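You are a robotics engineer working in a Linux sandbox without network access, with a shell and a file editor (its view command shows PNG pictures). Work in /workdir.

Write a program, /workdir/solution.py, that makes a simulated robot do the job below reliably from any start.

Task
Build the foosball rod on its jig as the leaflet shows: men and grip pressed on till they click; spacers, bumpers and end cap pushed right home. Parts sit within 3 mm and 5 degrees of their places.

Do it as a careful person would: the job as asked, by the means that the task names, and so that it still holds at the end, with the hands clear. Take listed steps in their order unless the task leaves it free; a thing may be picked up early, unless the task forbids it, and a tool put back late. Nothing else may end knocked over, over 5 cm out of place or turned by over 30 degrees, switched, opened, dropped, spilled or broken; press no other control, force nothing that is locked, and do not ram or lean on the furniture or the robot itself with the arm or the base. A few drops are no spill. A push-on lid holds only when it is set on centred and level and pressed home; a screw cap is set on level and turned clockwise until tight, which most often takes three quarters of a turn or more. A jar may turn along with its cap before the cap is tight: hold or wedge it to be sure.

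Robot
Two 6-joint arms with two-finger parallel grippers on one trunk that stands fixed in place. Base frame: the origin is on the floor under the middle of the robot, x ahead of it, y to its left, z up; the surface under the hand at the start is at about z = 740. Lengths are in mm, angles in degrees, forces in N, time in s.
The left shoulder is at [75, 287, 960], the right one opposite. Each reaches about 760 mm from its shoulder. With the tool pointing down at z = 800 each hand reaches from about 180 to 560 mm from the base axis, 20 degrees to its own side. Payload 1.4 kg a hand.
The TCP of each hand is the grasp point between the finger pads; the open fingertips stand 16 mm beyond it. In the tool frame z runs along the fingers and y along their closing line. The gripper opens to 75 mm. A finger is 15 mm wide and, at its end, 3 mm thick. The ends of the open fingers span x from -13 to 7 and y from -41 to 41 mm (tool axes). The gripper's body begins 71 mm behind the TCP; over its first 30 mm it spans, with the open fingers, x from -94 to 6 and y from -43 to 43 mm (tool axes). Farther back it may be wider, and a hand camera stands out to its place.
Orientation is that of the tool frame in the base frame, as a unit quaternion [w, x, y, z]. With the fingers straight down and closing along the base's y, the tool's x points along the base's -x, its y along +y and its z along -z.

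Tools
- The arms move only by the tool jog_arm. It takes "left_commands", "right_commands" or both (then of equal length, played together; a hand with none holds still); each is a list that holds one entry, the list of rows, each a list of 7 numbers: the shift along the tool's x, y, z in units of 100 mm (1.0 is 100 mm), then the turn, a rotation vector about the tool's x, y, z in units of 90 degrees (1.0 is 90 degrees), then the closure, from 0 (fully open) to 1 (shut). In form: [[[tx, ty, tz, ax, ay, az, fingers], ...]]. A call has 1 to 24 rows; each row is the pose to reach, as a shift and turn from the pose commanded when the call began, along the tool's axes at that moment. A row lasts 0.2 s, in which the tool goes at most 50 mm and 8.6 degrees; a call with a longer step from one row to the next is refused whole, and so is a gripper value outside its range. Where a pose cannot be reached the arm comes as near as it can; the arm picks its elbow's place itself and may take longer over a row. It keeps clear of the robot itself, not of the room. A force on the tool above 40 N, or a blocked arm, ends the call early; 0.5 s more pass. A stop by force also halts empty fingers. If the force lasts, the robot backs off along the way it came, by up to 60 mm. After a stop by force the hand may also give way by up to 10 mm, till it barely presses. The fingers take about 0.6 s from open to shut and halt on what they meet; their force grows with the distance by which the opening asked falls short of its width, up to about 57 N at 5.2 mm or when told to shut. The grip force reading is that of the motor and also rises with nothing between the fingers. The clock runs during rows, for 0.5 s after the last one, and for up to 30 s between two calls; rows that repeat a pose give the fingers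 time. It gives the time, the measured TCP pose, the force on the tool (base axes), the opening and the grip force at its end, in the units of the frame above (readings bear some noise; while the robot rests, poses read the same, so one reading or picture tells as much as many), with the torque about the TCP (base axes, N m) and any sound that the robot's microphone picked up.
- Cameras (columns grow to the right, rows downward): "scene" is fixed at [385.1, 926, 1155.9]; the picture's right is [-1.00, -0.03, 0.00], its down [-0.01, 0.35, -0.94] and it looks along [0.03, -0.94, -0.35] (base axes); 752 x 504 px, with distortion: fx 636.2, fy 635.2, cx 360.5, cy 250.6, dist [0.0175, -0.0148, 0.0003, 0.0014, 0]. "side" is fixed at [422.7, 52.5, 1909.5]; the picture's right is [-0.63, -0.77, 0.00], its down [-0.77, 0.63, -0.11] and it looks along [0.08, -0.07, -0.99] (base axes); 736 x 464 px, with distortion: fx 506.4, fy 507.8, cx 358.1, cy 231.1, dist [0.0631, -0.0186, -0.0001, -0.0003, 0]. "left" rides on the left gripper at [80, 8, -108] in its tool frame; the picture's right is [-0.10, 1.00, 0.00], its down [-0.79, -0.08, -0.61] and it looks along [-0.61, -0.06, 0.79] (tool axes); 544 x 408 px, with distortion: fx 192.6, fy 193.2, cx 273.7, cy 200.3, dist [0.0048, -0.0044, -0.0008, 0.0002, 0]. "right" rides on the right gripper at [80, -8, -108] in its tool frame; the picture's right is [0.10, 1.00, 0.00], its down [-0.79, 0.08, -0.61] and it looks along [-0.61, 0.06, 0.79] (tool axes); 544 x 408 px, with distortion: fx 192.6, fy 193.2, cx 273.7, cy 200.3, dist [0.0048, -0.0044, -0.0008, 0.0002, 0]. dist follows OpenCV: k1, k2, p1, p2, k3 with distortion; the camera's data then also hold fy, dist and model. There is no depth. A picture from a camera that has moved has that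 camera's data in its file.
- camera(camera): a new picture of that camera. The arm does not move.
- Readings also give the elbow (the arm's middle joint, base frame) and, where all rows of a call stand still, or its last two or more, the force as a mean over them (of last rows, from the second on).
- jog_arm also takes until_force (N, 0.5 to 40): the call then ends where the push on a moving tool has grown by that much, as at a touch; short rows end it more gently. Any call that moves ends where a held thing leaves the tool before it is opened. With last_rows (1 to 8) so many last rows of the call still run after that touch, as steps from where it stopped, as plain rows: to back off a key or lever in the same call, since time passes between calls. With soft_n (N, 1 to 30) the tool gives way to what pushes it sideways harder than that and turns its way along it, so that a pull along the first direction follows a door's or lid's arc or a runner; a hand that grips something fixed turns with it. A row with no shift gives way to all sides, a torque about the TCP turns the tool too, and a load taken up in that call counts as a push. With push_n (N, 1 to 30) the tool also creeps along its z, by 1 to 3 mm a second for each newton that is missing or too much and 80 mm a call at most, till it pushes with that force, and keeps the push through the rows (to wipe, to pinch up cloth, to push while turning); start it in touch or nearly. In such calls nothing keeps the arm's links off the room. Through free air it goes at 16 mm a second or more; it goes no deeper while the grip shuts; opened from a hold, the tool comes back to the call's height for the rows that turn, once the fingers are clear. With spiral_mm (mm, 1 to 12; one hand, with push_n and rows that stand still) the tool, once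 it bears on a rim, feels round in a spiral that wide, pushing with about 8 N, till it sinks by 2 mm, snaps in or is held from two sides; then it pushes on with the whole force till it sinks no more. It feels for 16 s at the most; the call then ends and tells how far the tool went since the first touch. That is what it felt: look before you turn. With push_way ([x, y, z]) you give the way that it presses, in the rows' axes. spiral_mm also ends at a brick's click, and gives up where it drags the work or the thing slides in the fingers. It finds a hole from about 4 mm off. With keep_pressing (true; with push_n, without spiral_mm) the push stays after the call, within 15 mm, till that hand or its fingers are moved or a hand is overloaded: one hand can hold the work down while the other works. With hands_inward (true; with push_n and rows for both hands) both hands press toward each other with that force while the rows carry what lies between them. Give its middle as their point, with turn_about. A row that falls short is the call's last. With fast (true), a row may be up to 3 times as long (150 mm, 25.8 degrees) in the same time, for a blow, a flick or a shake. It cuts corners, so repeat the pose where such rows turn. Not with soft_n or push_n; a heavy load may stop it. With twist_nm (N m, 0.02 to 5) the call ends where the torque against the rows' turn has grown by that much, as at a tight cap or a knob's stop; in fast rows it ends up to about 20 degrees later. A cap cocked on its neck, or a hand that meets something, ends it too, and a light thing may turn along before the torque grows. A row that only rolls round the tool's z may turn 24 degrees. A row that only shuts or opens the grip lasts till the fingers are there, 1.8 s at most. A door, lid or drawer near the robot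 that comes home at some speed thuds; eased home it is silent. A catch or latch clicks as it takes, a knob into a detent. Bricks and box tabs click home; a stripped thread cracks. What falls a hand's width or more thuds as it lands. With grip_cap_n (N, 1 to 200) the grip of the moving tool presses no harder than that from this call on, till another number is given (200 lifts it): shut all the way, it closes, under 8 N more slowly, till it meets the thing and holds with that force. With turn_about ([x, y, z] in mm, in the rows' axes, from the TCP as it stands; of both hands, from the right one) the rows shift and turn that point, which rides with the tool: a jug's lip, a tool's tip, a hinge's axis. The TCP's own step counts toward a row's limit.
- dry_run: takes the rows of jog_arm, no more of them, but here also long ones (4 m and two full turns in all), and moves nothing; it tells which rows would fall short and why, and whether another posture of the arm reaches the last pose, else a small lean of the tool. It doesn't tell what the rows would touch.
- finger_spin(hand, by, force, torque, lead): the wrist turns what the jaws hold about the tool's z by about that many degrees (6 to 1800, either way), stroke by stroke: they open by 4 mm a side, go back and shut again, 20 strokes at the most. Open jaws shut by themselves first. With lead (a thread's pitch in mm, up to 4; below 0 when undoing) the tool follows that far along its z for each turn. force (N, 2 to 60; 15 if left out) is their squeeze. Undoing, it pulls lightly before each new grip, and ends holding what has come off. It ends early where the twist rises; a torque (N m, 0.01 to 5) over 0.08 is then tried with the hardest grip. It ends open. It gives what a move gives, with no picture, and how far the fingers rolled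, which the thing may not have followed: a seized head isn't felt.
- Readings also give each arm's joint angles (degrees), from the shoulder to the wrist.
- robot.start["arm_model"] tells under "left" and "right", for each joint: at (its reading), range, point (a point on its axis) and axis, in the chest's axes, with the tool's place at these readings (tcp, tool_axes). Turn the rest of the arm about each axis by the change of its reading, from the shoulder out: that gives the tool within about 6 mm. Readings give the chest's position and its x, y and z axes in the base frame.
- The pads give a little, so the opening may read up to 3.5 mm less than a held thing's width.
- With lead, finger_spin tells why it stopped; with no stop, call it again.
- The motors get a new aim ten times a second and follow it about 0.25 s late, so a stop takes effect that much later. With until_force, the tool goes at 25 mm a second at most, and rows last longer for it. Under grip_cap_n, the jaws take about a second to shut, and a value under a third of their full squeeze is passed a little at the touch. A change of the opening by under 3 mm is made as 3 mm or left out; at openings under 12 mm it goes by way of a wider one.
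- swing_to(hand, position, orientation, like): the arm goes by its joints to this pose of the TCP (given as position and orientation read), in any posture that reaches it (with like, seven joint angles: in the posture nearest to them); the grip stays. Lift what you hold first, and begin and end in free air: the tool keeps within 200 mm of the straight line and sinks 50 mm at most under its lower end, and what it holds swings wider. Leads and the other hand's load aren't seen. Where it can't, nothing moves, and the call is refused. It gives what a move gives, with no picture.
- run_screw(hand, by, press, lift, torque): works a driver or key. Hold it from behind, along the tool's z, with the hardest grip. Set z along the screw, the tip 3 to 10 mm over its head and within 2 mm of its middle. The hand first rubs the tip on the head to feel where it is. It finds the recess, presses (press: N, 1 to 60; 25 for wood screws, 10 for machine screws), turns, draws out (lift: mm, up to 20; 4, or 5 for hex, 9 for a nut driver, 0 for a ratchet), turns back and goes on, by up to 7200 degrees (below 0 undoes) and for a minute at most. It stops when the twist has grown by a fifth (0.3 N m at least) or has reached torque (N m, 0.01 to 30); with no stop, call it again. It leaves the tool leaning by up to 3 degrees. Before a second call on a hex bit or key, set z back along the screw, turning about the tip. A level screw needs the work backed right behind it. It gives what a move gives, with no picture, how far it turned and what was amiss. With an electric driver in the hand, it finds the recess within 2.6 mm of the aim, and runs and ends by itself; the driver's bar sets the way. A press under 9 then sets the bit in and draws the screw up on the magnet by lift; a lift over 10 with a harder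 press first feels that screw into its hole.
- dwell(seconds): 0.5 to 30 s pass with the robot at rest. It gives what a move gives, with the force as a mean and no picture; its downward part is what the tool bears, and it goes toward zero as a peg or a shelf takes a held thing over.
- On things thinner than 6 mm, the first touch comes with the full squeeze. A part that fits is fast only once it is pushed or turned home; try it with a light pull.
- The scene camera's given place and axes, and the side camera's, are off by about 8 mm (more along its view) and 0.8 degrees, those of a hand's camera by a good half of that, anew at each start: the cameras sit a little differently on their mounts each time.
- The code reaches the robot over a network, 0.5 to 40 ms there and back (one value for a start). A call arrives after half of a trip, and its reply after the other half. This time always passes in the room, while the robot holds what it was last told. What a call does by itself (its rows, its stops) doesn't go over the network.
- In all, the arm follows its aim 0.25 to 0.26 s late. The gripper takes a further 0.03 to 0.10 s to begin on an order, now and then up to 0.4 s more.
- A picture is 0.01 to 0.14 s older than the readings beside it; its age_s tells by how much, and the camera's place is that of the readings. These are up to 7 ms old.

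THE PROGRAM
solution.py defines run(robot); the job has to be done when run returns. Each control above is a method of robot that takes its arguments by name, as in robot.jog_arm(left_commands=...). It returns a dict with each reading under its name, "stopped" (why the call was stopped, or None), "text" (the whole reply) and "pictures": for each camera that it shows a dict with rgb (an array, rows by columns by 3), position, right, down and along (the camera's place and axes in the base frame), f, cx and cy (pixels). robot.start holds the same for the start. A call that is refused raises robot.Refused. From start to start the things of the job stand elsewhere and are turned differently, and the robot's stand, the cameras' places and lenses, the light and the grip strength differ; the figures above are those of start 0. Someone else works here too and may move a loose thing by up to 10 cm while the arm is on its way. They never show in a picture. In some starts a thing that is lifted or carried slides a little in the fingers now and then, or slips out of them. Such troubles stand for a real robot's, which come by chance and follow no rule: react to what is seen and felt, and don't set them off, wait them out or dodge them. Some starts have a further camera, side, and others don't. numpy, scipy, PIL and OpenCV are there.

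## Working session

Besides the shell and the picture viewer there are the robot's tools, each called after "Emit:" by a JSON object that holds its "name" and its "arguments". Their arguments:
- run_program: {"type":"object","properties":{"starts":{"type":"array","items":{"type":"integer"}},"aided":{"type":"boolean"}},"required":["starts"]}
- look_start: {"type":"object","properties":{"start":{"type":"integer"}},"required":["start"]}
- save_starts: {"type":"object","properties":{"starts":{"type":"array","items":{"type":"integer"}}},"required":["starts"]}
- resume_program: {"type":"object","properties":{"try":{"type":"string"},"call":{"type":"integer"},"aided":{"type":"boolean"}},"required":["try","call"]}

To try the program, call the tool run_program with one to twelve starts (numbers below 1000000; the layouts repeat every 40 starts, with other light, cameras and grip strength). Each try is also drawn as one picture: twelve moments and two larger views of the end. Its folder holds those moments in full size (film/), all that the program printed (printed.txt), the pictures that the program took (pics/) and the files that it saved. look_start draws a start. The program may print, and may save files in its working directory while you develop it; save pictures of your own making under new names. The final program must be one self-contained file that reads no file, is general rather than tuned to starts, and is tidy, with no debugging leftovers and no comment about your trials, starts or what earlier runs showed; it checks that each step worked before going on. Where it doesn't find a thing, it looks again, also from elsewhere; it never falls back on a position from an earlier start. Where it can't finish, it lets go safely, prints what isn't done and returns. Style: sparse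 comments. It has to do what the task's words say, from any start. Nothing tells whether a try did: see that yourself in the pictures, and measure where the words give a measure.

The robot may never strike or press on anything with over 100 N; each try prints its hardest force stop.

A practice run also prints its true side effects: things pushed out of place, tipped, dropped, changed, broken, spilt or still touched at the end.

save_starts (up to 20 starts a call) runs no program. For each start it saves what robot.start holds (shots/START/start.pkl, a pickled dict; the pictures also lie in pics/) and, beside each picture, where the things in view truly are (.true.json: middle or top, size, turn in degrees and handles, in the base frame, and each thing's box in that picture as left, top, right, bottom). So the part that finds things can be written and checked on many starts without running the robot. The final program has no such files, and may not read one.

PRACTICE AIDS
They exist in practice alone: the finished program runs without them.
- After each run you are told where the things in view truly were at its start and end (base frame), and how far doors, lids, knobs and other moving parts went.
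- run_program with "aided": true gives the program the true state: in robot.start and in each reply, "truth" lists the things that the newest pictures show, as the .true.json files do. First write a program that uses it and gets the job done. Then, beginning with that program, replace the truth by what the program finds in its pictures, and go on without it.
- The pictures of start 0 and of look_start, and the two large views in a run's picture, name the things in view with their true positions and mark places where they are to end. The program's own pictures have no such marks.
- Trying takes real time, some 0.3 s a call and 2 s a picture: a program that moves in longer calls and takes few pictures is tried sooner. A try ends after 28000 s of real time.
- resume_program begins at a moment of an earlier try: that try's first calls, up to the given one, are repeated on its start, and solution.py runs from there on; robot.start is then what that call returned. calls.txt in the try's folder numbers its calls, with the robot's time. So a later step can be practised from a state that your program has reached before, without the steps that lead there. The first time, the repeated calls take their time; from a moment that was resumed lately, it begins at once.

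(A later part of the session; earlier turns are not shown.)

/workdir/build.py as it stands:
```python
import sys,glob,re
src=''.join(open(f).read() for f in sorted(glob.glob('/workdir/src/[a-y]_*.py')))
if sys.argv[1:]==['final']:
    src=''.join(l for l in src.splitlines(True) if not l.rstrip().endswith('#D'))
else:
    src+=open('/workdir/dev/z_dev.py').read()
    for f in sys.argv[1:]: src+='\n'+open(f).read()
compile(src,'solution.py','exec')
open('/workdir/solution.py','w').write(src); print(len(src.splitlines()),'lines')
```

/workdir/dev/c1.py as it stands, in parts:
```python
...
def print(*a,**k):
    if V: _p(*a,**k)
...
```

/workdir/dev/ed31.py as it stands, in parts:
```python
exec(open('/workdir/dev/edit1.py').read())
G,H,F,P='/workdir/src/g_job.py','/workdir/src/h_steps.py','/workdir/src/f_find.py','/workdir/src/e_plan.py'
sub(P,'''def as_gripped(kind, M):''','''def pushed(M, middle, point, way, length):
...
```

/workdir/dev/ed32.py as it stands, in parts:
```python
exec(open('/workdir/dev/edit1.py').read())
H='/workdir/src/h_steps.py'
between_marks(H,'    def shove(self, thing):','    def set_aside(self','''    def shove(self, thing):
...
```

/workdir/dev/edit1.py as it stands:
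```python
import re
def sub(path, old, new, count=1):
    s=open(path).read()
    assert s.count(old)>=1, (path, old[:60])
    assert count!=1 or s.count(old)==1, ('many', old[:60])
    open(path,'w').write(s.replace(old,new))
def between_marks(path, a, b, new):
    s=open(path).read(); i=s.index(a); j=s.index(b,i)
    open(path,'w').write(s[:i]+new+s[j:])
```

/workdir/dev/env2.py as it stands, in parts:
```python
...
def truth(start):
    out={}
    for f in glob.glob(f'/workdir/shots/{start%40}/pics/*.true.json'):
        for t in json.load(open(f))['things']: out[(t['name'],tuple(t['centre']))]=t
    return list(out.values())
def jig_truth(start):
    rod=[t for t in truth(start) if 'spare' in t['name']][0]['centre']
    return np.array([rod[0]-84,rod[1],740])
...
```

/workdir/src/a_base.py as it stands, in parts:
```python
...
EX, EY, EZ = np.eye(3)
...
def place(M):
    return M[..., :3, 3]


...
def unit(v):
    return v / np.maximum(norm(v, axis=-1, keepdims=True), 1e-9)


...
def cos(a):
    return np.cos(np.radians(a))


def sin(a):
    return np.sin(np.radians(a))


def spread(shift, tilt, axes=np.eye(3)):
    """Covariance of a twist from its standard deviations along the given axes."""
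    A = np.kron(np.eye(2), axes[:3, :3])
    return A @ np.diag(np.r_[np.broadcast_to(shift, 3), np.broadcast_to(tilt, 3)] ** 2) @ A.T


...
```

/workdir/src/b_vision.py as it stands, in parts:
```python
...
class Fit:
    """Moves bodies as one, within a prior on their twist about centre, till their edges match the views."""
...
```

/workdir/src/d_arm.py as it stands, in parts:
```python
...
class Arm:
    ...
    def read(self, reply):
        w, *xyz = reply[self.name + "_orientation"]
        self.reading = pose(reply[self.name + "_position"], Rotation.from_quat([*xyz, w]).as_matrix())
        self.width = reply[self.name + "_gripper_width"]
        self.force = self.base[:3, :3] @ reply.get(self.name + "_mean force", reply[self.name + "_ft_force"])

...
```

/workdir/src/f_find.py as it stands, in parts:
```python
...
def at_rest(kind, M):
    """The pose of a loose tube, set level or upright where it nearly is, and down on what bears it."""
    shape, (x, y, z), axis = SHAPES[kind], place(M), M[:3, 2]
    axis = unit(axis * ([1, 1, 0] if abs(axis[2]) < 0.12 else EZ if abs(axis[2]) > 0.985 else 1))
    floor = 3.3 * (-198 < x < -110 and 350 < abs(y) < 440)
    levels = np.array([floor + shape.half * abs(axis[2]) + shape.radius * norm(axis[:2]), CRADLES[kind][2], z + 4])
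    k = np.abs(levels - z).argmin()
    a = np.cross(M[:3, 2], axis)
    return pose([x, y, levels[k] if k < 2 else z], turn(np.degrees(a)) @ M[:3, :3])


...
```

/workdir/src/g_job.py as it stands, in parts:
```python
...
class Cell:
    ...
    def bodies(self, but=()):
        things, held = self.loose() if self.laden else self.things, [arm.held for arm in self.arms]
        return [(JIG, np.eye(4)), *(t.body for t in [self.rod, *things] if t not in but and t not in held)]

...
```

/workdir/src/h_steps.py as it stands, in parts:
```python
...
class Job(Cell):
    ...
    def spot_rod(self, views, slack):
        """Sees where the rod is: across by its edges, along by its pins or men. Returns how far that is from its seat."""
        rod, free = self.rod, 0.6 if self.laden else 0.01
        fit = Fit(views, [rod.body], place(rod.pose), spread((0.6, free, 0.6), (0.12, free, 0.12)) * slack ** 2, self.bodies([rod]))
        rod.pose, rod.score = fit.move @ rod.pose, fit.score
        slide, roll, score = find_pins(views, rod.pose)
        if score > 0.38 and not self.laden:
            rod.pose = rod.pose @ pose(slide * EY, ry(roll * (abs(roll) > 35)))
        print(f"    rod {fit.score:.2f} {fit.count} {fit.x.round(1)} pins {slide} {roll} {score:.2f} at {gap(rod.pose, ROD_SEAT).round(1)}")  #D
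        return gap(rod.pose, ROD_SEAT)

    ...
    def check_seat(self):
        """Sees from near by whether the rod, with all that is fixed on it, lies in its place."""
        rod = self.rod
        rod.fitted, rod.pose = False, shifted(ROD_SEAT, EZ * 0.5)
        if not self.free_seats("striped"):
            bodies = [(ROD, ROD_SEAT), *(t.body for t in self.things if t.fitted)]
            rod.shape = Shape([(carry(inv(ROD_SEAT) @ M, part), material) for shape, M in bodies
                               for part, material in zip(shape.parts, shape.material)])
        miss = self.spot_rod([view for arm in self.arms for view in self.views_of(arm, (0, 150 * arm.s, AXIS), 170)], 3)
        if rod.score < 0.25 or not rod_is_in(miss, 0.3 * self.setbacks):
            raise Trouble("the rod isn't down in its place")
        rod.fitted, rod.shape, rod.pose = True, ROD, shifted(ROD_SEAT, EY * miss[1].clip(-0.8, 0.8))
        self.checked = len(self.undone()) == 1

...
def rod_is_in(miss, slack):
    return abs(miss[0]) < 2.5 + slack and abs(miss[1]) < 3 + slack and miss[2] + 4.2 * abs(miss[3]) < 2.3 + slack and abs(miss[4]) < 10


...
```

```bash
cd /workdir; cat > /tmp/e.py <<'EOF'
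exec(open('/workdir/dev/edit1.py').read())
H='/workdir/src/h_steps.py'; F='/workdir/src/f_find.py'; G='/workdir/src/g_job.py'
sub(H,'''        rod, free = self.rod, 0.6 if self.laden else 0.01
        fit = Fit(views, [rod.body], place(rod.pose), spread((0.6, free, 0.6), (0.12, free, 0.12)) * slack ** 2, self.bodies([rod]))
''','''        rod, free = self.rod, 0.6 if self.laden else 0.01
        fit = Fit(views, [rod.body], place(rod.pose), spread((0.6, free, 0.6), (0.12, free, 0.12)) * slack ** 2, self.bodies([rod]))
        for far in (10, 25) if fit.score < 0.27 else ():
            wide = spread((far, far * free, 3), (0.6, 6 * free, far / 5))
            fit = max(fit, Fit(views, [rod.body], place(rod.pose), wide, self.bodies([rod])), key=lambda f: f.score - 0.08 * (f is not fit))
''')
sub(H,'''not rod_is_in(miss, 0.3 * self.setbacks):''','''not rod_is_in(miss, 0 if self.laden else 0.3 * self.setbacks):''')
sub(H,'''    return abs(miss[0]) < 2.5 + slack and abs(miss[1]) < 3 + slack and miss[2] + 4.2 * abs(miss[3]) < 2.3 + slack and abs(miss[4]) < 10
''','''    x, y, z, tilt, roll, yaw = miss
    return max(abs(x) - 2.5, abs(y) - 3, z + 4.2 * abs(tilt) - 2.3, 4.2 * abs(yaw) - 2.5) < slack and abs(roll) < 10
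''')
sub(F,'''    axis = unit(axis * ([1, 1, 0] if abs(axis[2]) < 0.12 else EZ if abs(axis[2]) > 0.985 else 1))
''','''    # On the open table there is nothing to lean on.
    lean, height = (25, 8) if x > -90 and abs(y) > 330 else (8, 4)
    axis = unit(axis * ([1, 1, 0] if abs(axis[2]) < sin(lean - 1) else EZ if abs(axis[2]) > cos(lean + 2) else 1))
''')
sub(F,"CRADLES[kind][2], z + 4])","CRADLES[kind][2], z + height])")
EOF
python3 /tmp/e.py; sed -n '/^def at_rest/,/^def mouth/p' src/f_find.py; grep -n "at_rest" src/*.py; python3 - <<'EOF'
exec(open('/workdir/dev/env2.py').read())
for n in range(40):
    for t in truth(n):
        if any(w in t['name'] for w in ('spacer','bumper','cap','grip')):
            p=np.array(t['centre'])-jig_truth(n)
            if p[0]>-90: print(n,t['name'],p,t['tilt'])
EOF
```

```text
def at_rest(kind, M):
    """The pose of a loose tube, set level or upright where it nearly is, and down on what bears it."""
    shape, (x, y, z), axis = SHAPES[kind], place(M), M[:3, 2]
    # On the open table there is nothing to lean on.
    lean, height = (25, 8) if x > -90 and abs(y) > 330 else (8, 4)
    axis = unit(axis * ([1, 1, 0] if abs(axis[2]) < sin(lean - 1) else EZ if abs(axis[2]) > cos(lean + 2) else 1))
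    floor = 3.3 * (-198 < x < -110 and 350 < abs(y) < 440)
    levels = np.array([floor + shape.half * abs(axis[2]) + shape.radius * norm(axis[:2]), CRADLES[kind][2], z + height])
    k = np.abs(levels - z).argmin()
    a = np.cross(M[:3, 2], axis)
    return pose([x, y, levels[k] if k < 2 else z], turn(np.degrees(a)) @ M[:3, :3])


def mouth_first(shape, M, views, others):
src/f_find.py:228:def at_rest(kind, M):
src/f_find.py:269:        options[kind] = area * (0.7 + fit.score / 2), Thing(kind, at_rest(kind, fit.move @ M))
src/g_job.py:104:            thing.pose = at_rest(thing.kind, thing.pose)
27 rod bumper [-77. 438.  14.] 90
```

```bash
cd /workdir; python3 build.py; timeout 500 python3 dev/c1.py 1 27 29 2>&1 | tail -8
```

```text
2265 lines
27 545 LOOP the rod 7s spare 66 n=21 stage=4+0 spl1 spr1 bul1 bur1 bur cal1 grr2
29 645 LOOP the last check 7s spare 26 n=20 stage=3+1 spl2 spr1 bul2 bur1 cal2 grr3
```

Emit:
{"name": "run_program", "arguments": {"starts": [102,103,104,105,106,107,108,109,116,122,123,124]}}

```text
start 102: the program ran to its end; ended at 279 s after 188 calls; force stops 0; side effects: man chest is still touched; picture: runs/032_start102/film.png
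truly, at the start (base frame, mm): plain man shell middle [423.0, 382.0, 747.0], turned -22.0 degrees; plain man shell middle [577.0, 497.0, 747.0], turned 99.0 degrees; plain man shell middle [438.0, 623.0, 747.0], turned -95.0 degrees; plain man shell middle [416.0, 255.0, 747.0], turned -137.0 degrees; plain man shell middle [447.0, 155.0, 747.0], turned -89.0 degrees; spare foosball rod middle [679.0, 120.0, 770.0], turned 0.0 degrees; spacer ring middle [428.0, 505.0, 758.0], turned 177.0 degrees; rod bumper middle [441.0, 541.0, 758.0], turned -20.0 degrees; rod end cap middle [474.0, 515.0, 768.0], turned -179.0 degrees; spacer ring middle [410.0, -245.0, 769.0], turned 0.0 degrees; rod bumper middle [411.0, -313.0, 770.0], turned 134.0 degrees; striped man shell middle [442.0, 91.0, 747.0], turned -91.0 degrees; striped man shell middle [426.0, 30.0, 747.0], turned 97.0 degrees; striped man shell middle [430.0, -62.0, 747.0], turned -88.0 degrees; striped man shell middle [445.0, -121.0, 747.0], turned -81.0 degrees; striped man shell middle [607.0, -266.0, 747.0], turned 38.0 degrees
truly, at the end (base frame, mm): plain man shell middle [578.0, 360.0, 781.0], turned -90.0 degrees; plain man shell middle [577.0, -121.0, 781.0], turned -90.0 degrees; plain man shell middle [577.0, -1.0, 781.0], turned -90.0 degrees; plain man shell middle [577.0, 240.0, 781.0], turned -90.0 degrees; plain man shell middle [578.0, 120.0, 781.0], turned -90.0 degrees; spare foosball rod middle [679.0, 120.0, 770.0], turned 0.0 degrees; spacer ring middle [428.0, 505.0, 758.0], turned 177.0 degrees; rod bumper middle [441.0, 541.0, 758.0], turned -20.0 degrees; rod end cap middle [474.0, 515.0, 768.0], turned -179.0 degrees; spacer ring middle [410.0, -245.0, 769.0], turned 0.0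 degrees; rod bumper middle [411.0, -313.0, 770.0], turned 134.0 degrees; striped man shell middle [442.0, 91.0, 747.0], turned -91.0 degrees; striped man shell middle [426.0, 30.0, 747.0], turned 97.0 degrees; striped man shell middle [430.0, -62.0, 747.0], turned -88.0 degrees; striped man shell middle [445.0, -121.0, 747.0], turned -81.0 degrees; striped man shell middle [613.0, -266.0, 776.0], turned 59.0 degrees
Trouble with the rod: there is no place to put the striped shell.
Trouble with the rod: there is no place to put the striped shell.
Trouble with the rod: there is no place to put the striped shell.
Trouble with the rod: there is no place to put the striped shell.
Trouble with the rod: there is no place to put the striped shell.
Trouble with the rod: there is no place to put the striped shell.
Trouble with the rod: there is no place to put the striped shell.
Stopped: there is no place to put the striped shell.
Not done: the rod, the striped shells, the left spacer, the right spacer, the left bumper, the right bumper, the left end cap, the right grip, the last check
== end 188 t=278.9 cpu=38

start 103: the program ran to its end; ended at 999 s after 693 calls; force stops 0; side effects: none; picture: runs/032_start103/film.png
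truly, at the start (base frame, mm): plain man shell middle [368.0, 512.0, 747.0], turned 105.0 degrees; plain man shell middle [490.0, 397.0, 747.0], turned -108.0 degrees; plain man shell middle [342.0, 227.0, 747.0], turned 139.0 degrees; plain man shell middle [345.0, 136.0, 747.0], turned -95.0 degrees; plain man shell middle [347.0, 58.0, 747.0], turned 63.0 degrees; spare foosball rod middle [579.0, 20.0, 770.0], turned 0.0 degrees; spacer ring middle [310.0, 387.0, 769.0], turned 0.0 degrees; rod bumper middle [310.0, 440.0, 769.0], turned -28.0 degrees; rod end cap middle [374.0, 415.0, 768.0], turned 90.0 degrees; spacer ring middle [310.0, -347.0, 769.0], turned 61.0 degrees; rod bumper middle [310.0, -400.0, 769.0], turned 24.0 degrees; striped man shell middle [328.0, -68.0, 747.0], turned -108.0 degrees; striped man shell middle [525.0, -359.0, 747.0], turned -166.0 degrees; striped man shell middle [325.0, -155.0, 747.0], turned -82.0 degrees; striped man shell middle [325.0, -257.0, 747.0], turned -86.0 degrees; striped man shell middle [450.0, -414.0, 747.0], turned 12.0 degrees
truly, at the end (base frame, mm): plain man shell middle [477.0, -100.0, 781.0], turned -90.0 degrees; plain man shell middle [477.0, 20.0, 781.0], turned -90.0 degrees; plain man shell middle [477.0, 260.0, 781.0], turned -90.0 degrees; plain man shell middle [477.0, 140.0, 781.0], turned -90.0 degrees; plain man shell middle [477.0, -220.0, 781.0], turned -90.0 degrees; spare foosball rod middle [495.0, 21.0, 788.0], turned 180.0 degrees; spacer ring middle [495.0, 282.0, 787.0], turned 179.0 degrees; rod bumper middle [495.0, 298.0, 787.0], turned 180.0 degrees; rod end cap middle [495.0, 480.0, 787.0], turned 179.0 degrees; spacer ring middle [494.0, -240.0, 787.0], turned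 0.0 degrees; rod bumper middle [494.0, -256.0, 787.0], turned 1.0 degrees; striped man shell middle [477.0, 260.0, 795.0], turned -90.0 degrees; striped man shell middle [477.0, 20.0, 795.0], turned -90.0 degrees; striped man shell middle [477.0, 140.0, 795.0], turned -90.0 degrees; striped man shell middle [477.0, -100.0, 795.0], turned -90.0 degrees; striped man shell middle [477.0, -220.0, 795.0], turned -90.0 degrees
Trouble with the striped shells: the hand doesn't get where it should.
Trouble with the striped shells: the hand doesn't get where it should.
Trouble with the striped shells: the hand doesn't get where it should.
== end 693 t=998.8 cpu=69

start 104: the program ran to its end; ended at 995 s after 690 calls; force stops 0; side effects: none; picture: runs/032_start104/film.png
truly, at the start (base frame, mm): plain man shell middle [349.0, 551.0, 747.0], turned 161.0 degrees; plain man shell middle [386.0, 286.0, 747.0], turned -107.0 degrees; plain man shell middle [390.0, 174.0, 747.0], turned -94.0 degrees; plain man shell middle [393.0, 120.0, 747.0], turned -90.0 degrees; plain man shell middle [395.0, 65.0, 747.0], turned -97.0 degrees; spare foosball rod middle [629.0, 20.0, 770.0], turned 0.0 degrees; spacer ring middle [360.0, 385.0, 769.0], turned 180.0 degrees; rod bumper middle [360.0, 448.0, 769.0], turned 142.0 degrees; rod end cap middle [424.0, 415.0, 768.0], turned 90.0 degrees; spacer ring middle [360.0, -345.0, 769.0], turned 0.0 degrees; rod bumper middle [360.0, -400.0, 769.0], turned 24.0 degrees; striped man shell middle [391.0, 3.0, 747.0], turned -86.0 degrees; striped man shell middle [380.0, -55.0, 747.0], turned -90.0 degrees; striped man shell middle [382.0, -174.0, 747.0], turned 82.0 degrees; striped man shell middle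 [382.0, -262.0, 747.0], turned 96.0 degrees; striped man shell middle [555.0, -379.0, 747.0], turned 43.0 degrees
truly, at the end (base frame, mm): plain man shell middle [527.0, -100.0, 781.0], turned -90.0 degrees; plain man shell middle [527.0, 260.0, 781.0], turned -90.0 degrees; plain man shell middle [527.0, 140.0, 781.0], turned -90.0 degrees; plain man shell middle [527.0, 20.0, 781.0], turned -90.0 degrees; plain man shell middle [527.0, -220.0, 781.0], turned -90.0 degrees; spare foosball rod middle [545.0, 21.0, 788.0], turned 180.0 degrees; spacer ring middle [545.0, 283.0, 787.0], turned -180.0 degrees; rod bumper middle [545.0, 298.0, 787.0], turned 179.0 degrees; rod end cap middle [544.0, 480.0, 787.0], turned 179.0 degrees; spacer ring middle [545.0, -240.0, 787.0], turned 0.0 degrees; rod bumper middle [545.0, -255.0, 787.0], turned 1.0 degrees; striped man shell middle [527.0, 140.0, 795.0], turned -90.0 degrees; striped man shell middle [527.0, -220.0, 795.0], turned -89.0 degrees; striped man shell middle [527.0, 21.0, 795.0], turned -90.0 degrees; striped man shell middle [527.0, -100.0, 795.0], turned -89.0 degrees; striped man shell middle [527.0, 260.0, 795.0], turned -90.0 degrees
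== end 690 t=995.2 cpu=81

start 105: the program ran to its end; ended at 977 s after 654 calls; force stops 0; side effects: none; picture: runs/032_start105/film.png
truly, at the start (base frame, mm): plain man shell middle [481.0, 449.0, 747.0], turned 70.0 degrees; plain man shell middle [346.0, 260.0, 747.0], turned -98.0 degrees; plain man shell middle [332.0, 191.0, 747.0], turned -100.0 degrees; plain man shell middle [342.0, 118.0, 747.0], turned -94.0 degrees; plain man shell middle [331.0, -2.0, 747.0], turned -95.0 degrees; spare foosball rod middle [579.0, 20.0, 770.0], turned 0.0 degrees; spacer ring middle [310.0, 385.0, 769.0], turned 180.0 degrees; rod bumper middle [310.0, 440.0, 769.0], turned -28.0 degrees; rod end cap middle [374.0, 415.0, 768.0], turned 90.0 degrees; spacer ring middle [339.0, -393.0, 749.0], turned 143.0 degrees; rod bumper middle [310.0, -400.0, 769.0], turned 24.0 degrees; striped man shell middle [348.0, -57.0, 747.0], turned -87.0 degrees; striped man shell middle [512.0, -320.0, 747.0], turned 103.0 degrees; striped man shell middle [332.0, -138.0, 747.0], turned 90.0 degrees; striped man shell middle [335.0, -202.0, 747.0], turned -84.0 degrees; striped man shell middle [338.0, -268.0, 747.0], turned -97.0 degrees
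truly, at the end (base frame, mm): plain man shell middle [477.0, -101.0, 781.0], turned -90.0 degrees; plain man shell middle [477.0, 259.0, 781.0], turned -90.0 degrees; plain man shell middle [477.0, 139.0, 781.0], turned -90.0 degrees; plain man shell middle [477.0, 19.0, 781.0], turned -90.0 degrees; plain man shell middle [478.0, -221.0, 781.0], turned -90.0 degrees; spare foosball rod middle [495.0, 19.0, 788.0], turned 180.0 degrees; spacer ring middle [494.0, 280.0, 787.0], turned 179.0 degrees; rod bumper middle [310.0, 440.0, 769.0], turned -28.0 degrees; rod end cap middle [374.0, 415.0, 768.0], turned 90.0 degrees; spacer ring middle [339.0, -393.0, 749.0], turned 143.0 degrees; rod bumper middle [310.0, -400.0, 769.0], turned 24.0 degrees; striped man shell middle [477.0, 259.0, 795.0], turned -89.0 degrees; striped man shell middle [477.0, 139.0, 795.0], turned -90.0 degrees; striped man shell middle [477.0, 19.0, 795.0], turned -90.0 degrees; striped man shell middle [477.0, -101.0, 795.0], turned -90.0 degrees; striped man shell middle [478.0, -221.0, 795.0], turned -89.0 degrees
Trouble with the right spacer: the spacer isn't where it was expected.
Trouble with the right spacer: the hand doesn't get where it should.
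Trouble with the right spacer: the hand doesn't get where it should.
Trouble with the right spacer: the spacer isn't where it was expected.
Trouble with the right spacer: the spacer isn't where it was expected.
Trouble with the right spacer: the spacer isn't where it was expected.
Trouble with the right spacer: the spacer isn't where it was expected.
Not done: the right spacer, the left bumper, the right bumper, the left end cap, the right grip, the last check
== end 654 t=977.2 cpu=83

start 106: the program ran to its end; ended at 1160 s after 828 calls; force stops 1, the hardest at 40 N; side effects: none; picture: runs/032_start106/film.png
truly, at the start (base frame, mm): plain man shell middle [350.0, 366.0, 747.0], turned -90.0 degrees; plain man shell middle [350.0, 313.0, 747.0], turned -98.0 degrees; plain man shell middle [446.0, 441.0, 747.0], turned -60.0 degrees; plain man shell middle [330.0, 137.0, 747.0], turned -86.0 degrees; plain man shell middle [322.0, 192.0, 747.0], turned 94.0 degrees; spare foosball rod middle [579.0, 70.0, 770.0], turned 0.0 degrees; spacer ring middle [310.0, 435.0, 769.0], turned 180.0 degrees; rod bumper middle [310.0, 490.0, 769.0], turned -28.0 degrees; rod end cap middle [374.0, 465.0, 768.0], turned 90.0 degrees; spacer ring middle [332.0, -316.0, 758.0], turned 164.0 degrees; rod bumper middle [310.0, -350.0, 769.0], turned 24.0 degrees; striped man shell middle [331.0, 50.0, 747.0], turned -80.0 degrees; striped man shell middle [333.0, -47.0, 747.0], turned -88.0 degrees; striped man shell middle [344.0, -115.0, 747.0], turned -87.0 degrees; striped man shell middle [334.0, -216.0, 747.0], turned -96.0 degrees; striped man shell middle [497.0, -300.0, 747.0], turned -174.0 degrees
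truly, at the end (base frame, mm): plain man shell middle [477.0, 190.0, 781.0], turned -90.0 degrees; plain man shell middle [477.0, 310.0, 781.0], turned -90.0 degrees; plain man shell middle [478.0, -50.0, 781.0], turned -90.0 degrees; plain man shell middle [477.0, 70.0, 781.0], turned -90.0 degrees; plain man shell middle [478.0, -170.0, 781.0], turned -90.0 degrees; spare foosball rod middle [495.0, 71.0, 788.0], turned -180.0 degrees; spacer ring middle [495.0, 332.0, 787.0], turned -180.0 degrees; rod bumper middle [495.0, 348.0, 787.0], turned -180.0 degrees; rod end cap middle [494.0, 530.0, 787.0], turned 179.0 degrees; spacer ring middle [495.0, -190.0, 787.0], turned 0.0 degrees; rod bumper middle [495.0, -205.0, 787.0], turned 0.0 degrees; striped man shell middle [477.0, 190.0, 795.0], turned -90.0 degrees; striped man shell middle [477.0, 310.0, 795.0], turned -90.0 degrees; striped man shell middle [477.0, 70.0, 795.0], turned -90.0 degrees; striped man shell middle [478.0, -170.0, 795.0], turned -89.0 degrees; striped man shell middle [478.0, -50.0, 795.0], turned -89.0 degrees
Trouble with the plain shells: the plain shell slipped out of the hand.
Trouble with the plain shells: the plain shell isn't where it was expected.
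Trouble with the right grip: the grip is the wrong way round.
== end 828 t=1160.2 cpu=91

start 107: the program ran to its end; ended at 1011 s after 733 calls; force stops 0; side effects: none; picture: runs/032_start107/film.png
truly, at the start (base frame, mm): plain man shell middle [498.0, 442.0, 747.0], turned 137.0 degrees; plain man shell middle [335.0, 242.0, 747.0], turned 134.0 degrees; plain man shell middle [536.0, 352.0, 747.0], turned -95.0 degrees; plain man shell middle [382.0, 144.0, 747.0], turned -83.0 degrees; plain man shell middle [374.0, 71.0, 747.0], turned 108.0 degrees; spare foosball rod middle [629.0, 20.0, 770.0], turned 0.0 degrees; spacer ring middle [360.0, 385.0, 769.0], turned 180.0 degrees; rod bumper middle [468.0, 458.0, 754.0], turned 4.0 degrees; rod end cap middle [401.0, 402.0, 756.0], turned 177.0 degrees; spacer ring middle [360.0, -345.0, 769.0], turned 0.0 degrees; rod bumper middle [361.0, -368.0, 757.0], turned -75.0 degrees; striped man shell middle [381.0, -23.0, 747.0], turned -79.0 degrees; striped man shell middle [383.0, -88.0, 747.0], turned -92.0 degrees; striped man shell middle [380.0, -141.0, 747.0], turned -90.0 degrees; striped man shell middle [337.0, -438.0, 747.0], turned 38.0 degrees; striped man shell middle [364.0, -245.0, 747.0], turned 180.0 degrees
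truly, at the end (base frame, mm): plain man shell middle [527.0, -100.0, 781.0], turned -90.0 degrees; plain man shell middle [527.0, 260.0, 781.0], turned -90.0 degrees; plain man shell middle [527.0, 20.0, 781.0], turned -90.0 degrees; plain man shell middle [527.0, 140.0, 781.0], turned -90.0 degrees; plain man shell middle [527.0, -220.0, 781.0], turned -90.0 degrees; spare foosball rod middle [545.0, 21.0, 788.0], turned 180.0 degrees; spacer ring middle [545.0, 283.0, 787.0], turned 178.0 degrees; rod bumper middle [545.0, 298.0, 787.0], turned 0.0 degrees; rod end cap middle [545.0, 480.0, 787.0], turned 180.0 degrees; spacer ring middle [544.0, -240.0, 787.0], turned 180.0 degrees; rod bumper middle [545.0, -255.0, 787.0], turned 0.0 degrees; striped man shell middle [527.0, 260.0, 795.0], turned -90.0 degrees; striped man shell middle [527.0, 140.0, 795.0], turned -90.0 degrees; striped man shell middle [527.0, -100.0, 795.0], turned -90.0 degrees; striped man shell middle [527.0, 20.0, 795.0], turned -90.0 degrees; striped man shell middle [527.0, -220.0, 795.0], turned -90.0 degrees
Trouble with the left end cap: the end cap slipped out of the hand.
== end 733 t=1010.6 cpu=70

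start 108: the program ran to its end; ended at 1447 s after 957 calls; force stops 0; side effects: none; picture: runs/032_start108/film.png
truly, at the start (base frame, mm): plain man shell middle [495.0, 249.0, 747.0], turned -77.0 degrees; plain man shell middle [454.0, 403.0, 747.0], turned 45.0 degrees; plain man shell middle [332.0, 105.0, 747.0], turned -75.0 degrees; plain man shell middle [345.0, 29.0, 747.0], turned -92.0 degrees; plain man shell middle [326.0, -42.0, 747.0], turned -75.0 degrees; spare foosball rod middle [579.0, -80.0, 770.0], turned 0.0 degrees; spacer ring middle [310.0, 285.0, 769.0], turned 180.0 degrees; rod bumper middle [335.0, 322.0, 758.0], turned -36.0 degrees; rod end cap middle [374.0, 315.0, 768.0], turned -180.0 degrees; spacer ring middle [310.0, -445.0, 769.0], turned 0.0 degrees; rod bumper middle [346.0, -509.0, 758.0], turned -157.0 degrees; striped man shell middle [321.0, -129.0, 747.0], turned -83.0 degrees; striped man shell middle [326.0, -189.0, 747.0], turned 87.0 degrees; striped man shell middle [306.0, -259.0, 747.0], turned 99.0 degrees; striped man shell middle [482.0, -519.0, 747.0], turned 3.0 degrees; striped man shell middle [294.0, -366.0, 747.0], turned -1.0 degrees
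truly, at the end (base frame, mm): plain man shell middle [477.0, 40.0, 781.0], turned -90.0 degrees; plain man shell middle [477.0, 160.0, 781.0], turned -90.0 degrees; plain man shell middle [478.0, -200.0, 781.0], turned -90.0 degrees; plain man shell middle [477.0, -80.0, 781.0], turned -90.0 degrees; plain man shell middle [478.0, -320.0, 781.0], turned -90.0 degrees; spare foosball rod middle [495.0, -79.0, 788.0], turned -180.0 degrees; spacer ring middle [494.0, 182.0, 787.0], turned 0.0 degrees; rod bumper middle [494.0, 197.0, 787.0], turned 0.0 degrees; rod end cap middle [494.0, 380.0, 787.0], turned 0.0 degrees; spacer ring middle [496.0, -340.0, 787.0], turned 0.0 degrees; rod bumper middle [496.0, -355.0, 787.0], turned 0.0 degrees; striped man shell middle [478.0, -200.0, 795.0], turned -90.0 degrees; striped man shell middle [477.0, -80.0, 795.0], turned -90.0 degrees; striped man shell middle [477.0, 40.0, 795.0], turned -90.0 degrees; striped man shell middle [477.0, 160.0, 795.0], turned -90.0 degrees; striped man shell middle [478.0, -320.0, 795.0], turned -90.0 degrees
Trouble with the plain shells: the plain shell isn't where it was expected.
Trouble with the rod: the rod isn't down in its place.
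Trouble with the rod: the rod isn't down in its place.
Trouble with the rod: the rod isn't down in its place.
Trouble with the rod: the rod isn't down in its place.
== end 957 t=1446.8 cpu=100

start 109: the program ran to its end; ended at 1049 s after 738 calls; force stops 0; side effects: none; picture: runs/032_start109/film.png
truly, at the start (base frame, mm): plain man shell middle [612.0, 592.0, 747.0], turned -53.0 degrees; plain man shell middle [602.0, 463.0, 747.0], turned 100.0 degrees; plain man shell middle [484.0, 323.0, 747.0], turned -85.0 degrees; plain man shell middle [490.0, 222.0, 747.0], turned -104.0 degrees; plain man shell middle [484.0, 160.0, 747.0], turned -88.0 degrees; spare foosball rod middle [729.0, 120.0, 770.0], turned 0.0 degrees; spacer ring middle [460.0, 485.0, 769.0], turned 180.0 degrees; rod bumper middle [460.0, 519.0, 768.0], turned -83.0 degrees; rod end cap middle [524.0, 515.0, 768.0], turned 90.0 degrees; spacer ring middle [460.0, -245.0, 769.0], turned 0.0 degrees; rod bumper middle [460.0, -300.0, 769.0], turned 24.0 degrees; striped man shell middle [496.0, 83.0, 747.0], turned -102.0 degrees; striped man shell middle [483.0, -17.0, 747.0], turned -98.0 degrees; striped man shell middle [489.0, -130.0, 747.0], turned -139.0 degrees; striped man shell middle [637.0, -296.0, 747.0], turned 141.0 degrees; striped man shell middle [416.0, -318.0, 747.0], turned -179.0 degrees
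truly, at the end (base frame, mm): plain man shell middle [628.0, -120.0, 781.0], turned -90.0 degrees; plain man shell middle [628.0, 0.0, 781.0], turned -90.0 degrees; plain man shell middle [627.0, 240.0, 781.0], turned -90.0 degrees; plain man shell middle [627.0, 360.0, 781.0], turned -90.0 degrees; plain man shell middle [627.0, 120.0, 781.0], turned -90.0 degrees; spare foosball rod middle [645.0, 121.0, 788.0], turned 0.0 degrees; spacer ring middle [644.0, 382.0, 787.0], turned -180.0 degrees; rod bumper middle [644.0, 397.0, 787.0], turned -180.0 degrees; rod end cap middle [644.0, 580.0, 787.0], turned -180.0 degrees; spacer ring middle [645.0, -140.0, 787.0], turned 0.0 degrees; rod bumper middle [646.0, -156.0, 787.0], turned 0.0 degrees; striped man shell middle [627.0, 360.0, 795.0], turned -90.0 degrees; striped man shell middle [628.0, 0.0, 795.0], turned -90.0 degrees; striped man shell middle [627.0, 120.0, 795.0], turned -90.0 degrees; striped man shell middle [627.0, 240.0, 795.0], turned -90.0 degrees; striped man shell middle [628.0, -120.0, 795.0], turned -90.0 degrees
Trouble with the left bumper: the bumper isn't where it was expected.
== end 738 t=1048.9 cpu=72

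start 116: the program ran to its end; ended at 1104 s after 741 calls; force stops 0; side effects: none; picture: runs/032_start116/film.png
truly, at the start (base frame, mm): plain man shell middle [422.0, 223.0, 747.0], turned -82.0 degrees; plain man shell middle [560.0, 299.0, 747.0], turned 14.0 degrees; plain man shell middle [439.0, 102.0, 747.0], turned 63.0 degrees; plain man shell middle [415.0, 16.0, 747.0], turned 100.0 degrees; plain man shell middle [443.0, -45.0, 747.0], turned -90.0 degrees; spare foosball rod middle [679.0, -80.0, 770.0], turned 0.0 degrees; spacer ring middle [416.0, 296.0, 757.0], turned -128.0 degrees; rod bumper middle [410.0, 340.0, 769.0], turned -28.0 degrees; rod end cap middle [474.0, 315.0, 768.0], turned 90.0 degrees; spacer ring middle [446.0, -464.0, 758.0], turned -177.0 degrees; rod bumper middle [410.0, -500.0, 769.0], turned 24.0 degrees; striped man shell middle [440.0, -103.0, 747.0], turned -99.0 degrees; striped man shell middle [422.0, -184.0, 747.0], turned -89.0 degrees; striped man shell middle [443.0, -245.0, 747.0], turned -90.0 degrees; striped man shell middle [421.0, -311.0, 747.0], turned 73.0 degrees; striped man shell middle [583.0, -462.0, 747.0], turned 64.0 degrees
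truly, at the end (base frame, mm): plain man shell middle [577.0, 40.0, 781.0], turned -90.0 degrees; plain man shell middle [577.0, 160.0, 781.0], turned -90.0 degrees; plain man shell middle [578.0, -200.0, 781.0], turned -90.0 degrees; plain man shell middle [577.0, -80.0, 781.0], turned -90.0 degrees; plain man shell middle [578.0, -320.0, 781.0], turned -90.0 degrees; spare foosball rod middle [595.0, -79.0, 788.0], turned -180.0 degrees; spacer ring middle [594.0, 182.0, 787.0], turned -180.0 degrees; rod bumper middle [594.0, 198.0, 787.0], turned 180.0 degrees; rod end cap middle [594.0, 379.0, 787.0], turned 179.0 degrees; spacer ring middle [596.0, -340.0, 787.0], turned -180.0 degrees; rod bumper middle [596.0, -356.0, 787.0], turned 0.0 degrees; striped man shell middle [577.0, -80.0, 795.0], turned -90.0 degrees; striped man shell middle [578.0, -320.0, 795.0], turned -90.0 degrees; striped man shell middle [578.0, -200.0, 795.0], turned -90.0 degrees; striped man shell middle [577.0, 40.0, 795.0], turned -91.0 degrees; striped man shell middle [577.0, 160.0, 795.0], turned -90.0 degrees
Trouble with the rod: the rod isn't down in its place.
== end 741 t=1104.5 cpu=81

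start 122: the program ran to its end; ended at 1016 s after 695 calls; force stops 0; side effects: none; picture: runs/032_start122/film.png
truly, at the start (base frame, mm): plain man shell middle [578.0, 373.0, 747.0], turned 141.0 degrees; plain man shell middle [442.0, 186.0, 747.0], turned -21.0 degrees; plain man shell middle [419.0, 91.0, 747.0], turned 90.0 degrees; plain man shell middle [452.0, 21.0, 747.0], turned -90.0 degrees; plain man shell middle [439.0, -61.0, 747.0], turned -71.0 degrees; spare foosball rod middle [679.0, -80.0, 770.0], turned 0.0 degrees; spacer ring middle [443.0, 315.0, 749.0], turned 78.0 degrees; rod bumper middle [472.0, 355.0, 758.0], turned 35.0 degrees; rod end cap middle [474.0, 315.0, 768.0], turned 90.0 degrees; spacer ring middle [410.0, -445.0, 769.0], turned 0.0 degrees; rod bumper middle [438.0, -478.0, 758.0], turned 11.0 degrees; striped man shell middle [452.0, -130.0, 747.0], turned -92.0 degrees; striped man shell middle [449.0, -195.0, 747.0], turned -90.0 degrees; striped man shell middle [443.0, -245.0, 747.0], turned -90.0 degrees; striped man shell middle [426.0, -309.0, 747.0], turned -83.0 degrees; striped man shell middle [603.0, -535.0, 747.0], turned 29.0 degrees
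truly, at the end (base frame, mm): plain man shell middle [577.0, 40.0, 781.0], turned -90.0 degrees; plain man shell middle [577.0, 160.0, 781.0], turned -90.0 degrees; plain man shell middle [577.0, -80.0, 781.0], turned -90.0 degrees; plain man shell middle [578.0, -200.0, 781.0], turned -90.0 degrees; plain man shell middle [578.0, -320.0, 781.0], turned -90.0 degrees; spare foosball rod middle [595.0, -79.0, 788.0], turned -180.0 degrees; spacer ring middle [595.0, 182.0, 787.0], turned -180.0 degrees; rod bumper middle [594.0, 197.0, 787.0], turned 0.0 degrees; rod end cap middle [594.0, 379.0, 787.0], turned -180.0 degrees; spacer ring middle [596.0, -340.0, 787.0], turned 0.0 degrees; rod bumper middle [596.0, -356.0, 787.0], turned 1.0 degrees; striped man shell middle [577.0, 40.0, 795.0], turned -90.0 degrees; striped man shell middle [577.0, -80.0, 795.0], turned -90.0 degrees; striped man shell middle [578.0, -200.0, 795.0], turned -89.0 degrees; striped man shell middle [578.0, -320.0, 795.0], turned -89.0 degrees; striped man shell middle [577.0, 160.0, 795.0], turned -90.0 degrees
== end 695 t=1016.0 cpu=73

start 123: the program ran to its end; ended at 1224 s after 853 calls; force stops 0; side effects: none; picture: runs/032_start123/film.png
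truly, at the start (base frame, mm): plain man shell middle [614.0, 330.0, 747.0], turned 129.0 degrees; plain man shell middle [608.0, 488.0, 747.0], turned -64.0 degrees; plain man shell middle [481.0, 161.0, 747.0], turned 123.0 degrees; plain man shell middle [472.0, 76.0, 747.0], turned -87.0 degrees; plain man shell middle [502.0, 3.0, 747.0], turned -90.0 degrees; spare foosball rod middle [729.0, -30.0, 770.0], turned 0.0 degrees; spacer ring middle [460.0, 335.0, 769.0], turned 180.0 degrees; rod bumper middle [460.0, 386.0, 769.0], turned 137.0 degrees; rod end cap middle [524.0, 365.0, 768.0], turned 90.0 degrees; spacer ring middle [460.0, -395.0, 769.0], turned 0.0 degrees; rod bumper middle [495.0, -458.0, 758.0], turned 180.0 degrees; striped man shell middle [479.0, -64.0, 747.0], turned -110.0 degrees; striped man shell middle [463.0, -203.0, 747.0], turned 98.0 degrees; striped man shell middle [431.0, -435.0, 747.0], turned 11.0 degrees; striped man shell middle [651.0, -470.0, 747.0], turned -21.0 degrees; striped man shell middle [477.0, -310.0, 747.0], turned -84.0 degrees
truly, at the end (base frame, mm): plain man shell middle [627.0, -30.0, 781.0], turned -90.0 degrees; plain man shell middle [627.0, 90.0, 781.0], turned -90.0 degrees; plain man shell middle [628.0, -150.0, 781.0], turned -90.0 degrees; plain man shell middle [627.0, 210.0, 781.0], turned -90.0 degrees; plain man shell middle [628.0, -270.0, 781.0], turned -90.0 degrees; spare foosball rod middle [645.0, -29.0, 788.0], turned 0.0 degrees; spacer ring middle [645.0, 232.0, 787.0], turned -180.0 degrees; rod bumper middle [645.0, 247.0, 787.0], turned -180.0 degrees; rod end cap middle [644.0, 429.0, 787.0], turned 179.0 degrees; spacer ring middle [645.0, -290.0, 787.0], turned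 0.0 degrees; rod bumper middle [645.0, -306.0, 787.0], turned -180.0 degrees; striped man shell middle [627.0, 210.0, 795.0], turned -90.0 degrees; striped man shell middle [627.0, 90.0, 795.0], turned -90.0 degrees; striped man shell middle [627.0, -30.0, 795.0], turned -89.0 degrees; striped man shell middle [628.0, -150.0, 795.0], turned -89.0 degrees; striped man shell middle [628.0, -270.0, 795.0], turned -89.0 degrees
Trouble with the striped shells: the striped shell doesn't go home.
== end 853 t=1224.1 cpu=98

start 124: the program ran to its end; ended at 1409 s after 948 calls; force stops 0; side effects: none; picture: runs/032_start124/film.png
truly, at the start (base frame, mm): plain man shell middle [335.0, 209.0, 747.0], turned -82.0 degrees; plain man shell middle [329.0, 101.0, 747.0], turned -102.0 degrees; plain man shell middle [493.0, 313.0, 747.0], turned -156.0 degrees; plain man shell middle [336.0, 26.0, 747.0], turned -93.0 degrees; plain man shell middle [332.0, -43.0, 747.0], turned -82.0 degrees; spare foosball rod middle [579.0, -80.0, 770.0], turned 0.0 degrees; spacer ring middle [338.0, 280.0, 757.0], turned 18.0 degrees; rod bumper middle [320.0, 298.0, 760.0], turned -78.0 degrees; rod end cap middle [374.0, 315.0, 768.0], turned 90.0 degrees; spacer ring middle [310.0, -445.0, 769.0], turned 0.0 degrees; rod bumper middle [307.0, -495.0, 770.0], turned 158.0 degrees; striped man shell middle [341.0, -113.0, 747.0], turned -84.0 degrees; striped man shell middle [344.0, -186.0, 747.0], turned -88.0 degrees; striped man shell middle [341.0, -277.0, 747.0], turned -91.0 degrees; striped man shell middle [288.0, -381.0, 747.0], turned -28.0 degrees; striped man shell middle [311.0, -600.0, 747.0], turned 8.0 degrees
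truly, at the end (base frame, mm): plain man shell middle [477.0, 160.0, 781.0], turned -90.0 degrees; plain man shell middle [477.0, -80.0, 781.0], turned -90.0 degrees; plain man shell middle [477.0, 40.0, 781.0], turned -90.0 degrees; plain man shell middle [478.0, -320.0, 781.0], turned -90.0 degrees; plain man shell middle [477.0, -200.0, 781.0], turned -90.0 degrees; spare foosball rod middle [495.0, -79.0, 788.0], turned -180.0 degrees; spacer ring middle [494.0, 182.0, 787.0], turned 0.0 degrees; rod bumper middle [494.0, 197.0, 787.0], turned 0.0 degrees; rod end cap middle [494.0, 380.0, 787.0], turned 1.0 degrees; spacer ring middle [495.0, -340.0, 787.0], turned -180.0 degrees; rod bumper middle [496.0, -355.0, 787.0], turned -180.0 degrees; striped man shell middle [477.0, 160.0, 795.0], turned -90.0 degrees; striped man shell middle [477.0, -80.0, 795.0], turned -90.0 degrees; striped man shell middle [478.0, -320.0, 795.0], turned -90.0 degrees; striped man shell middle [477.0, -200.0, 795.0], turned -90.0 degrees; striped man shell middle [477.0, 40.0, 795.0], turned -90.0 degrees
Trouble with the plain shells: the plain shell isn't where it was expected.
Trouble with the rod: the rod isn't down in its place.
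Trouble with the rod: the rod isn't down in its place.
Trouble with the rod: the rod isn't down in its place.
Trouble with the rod: the rod isn't down in its place.
Trouble with the rod: the rod isn't down in its place.
Trouble with the rod: the rod isn't down in its place.
== end 948 t=1409.4 cpu=95
```

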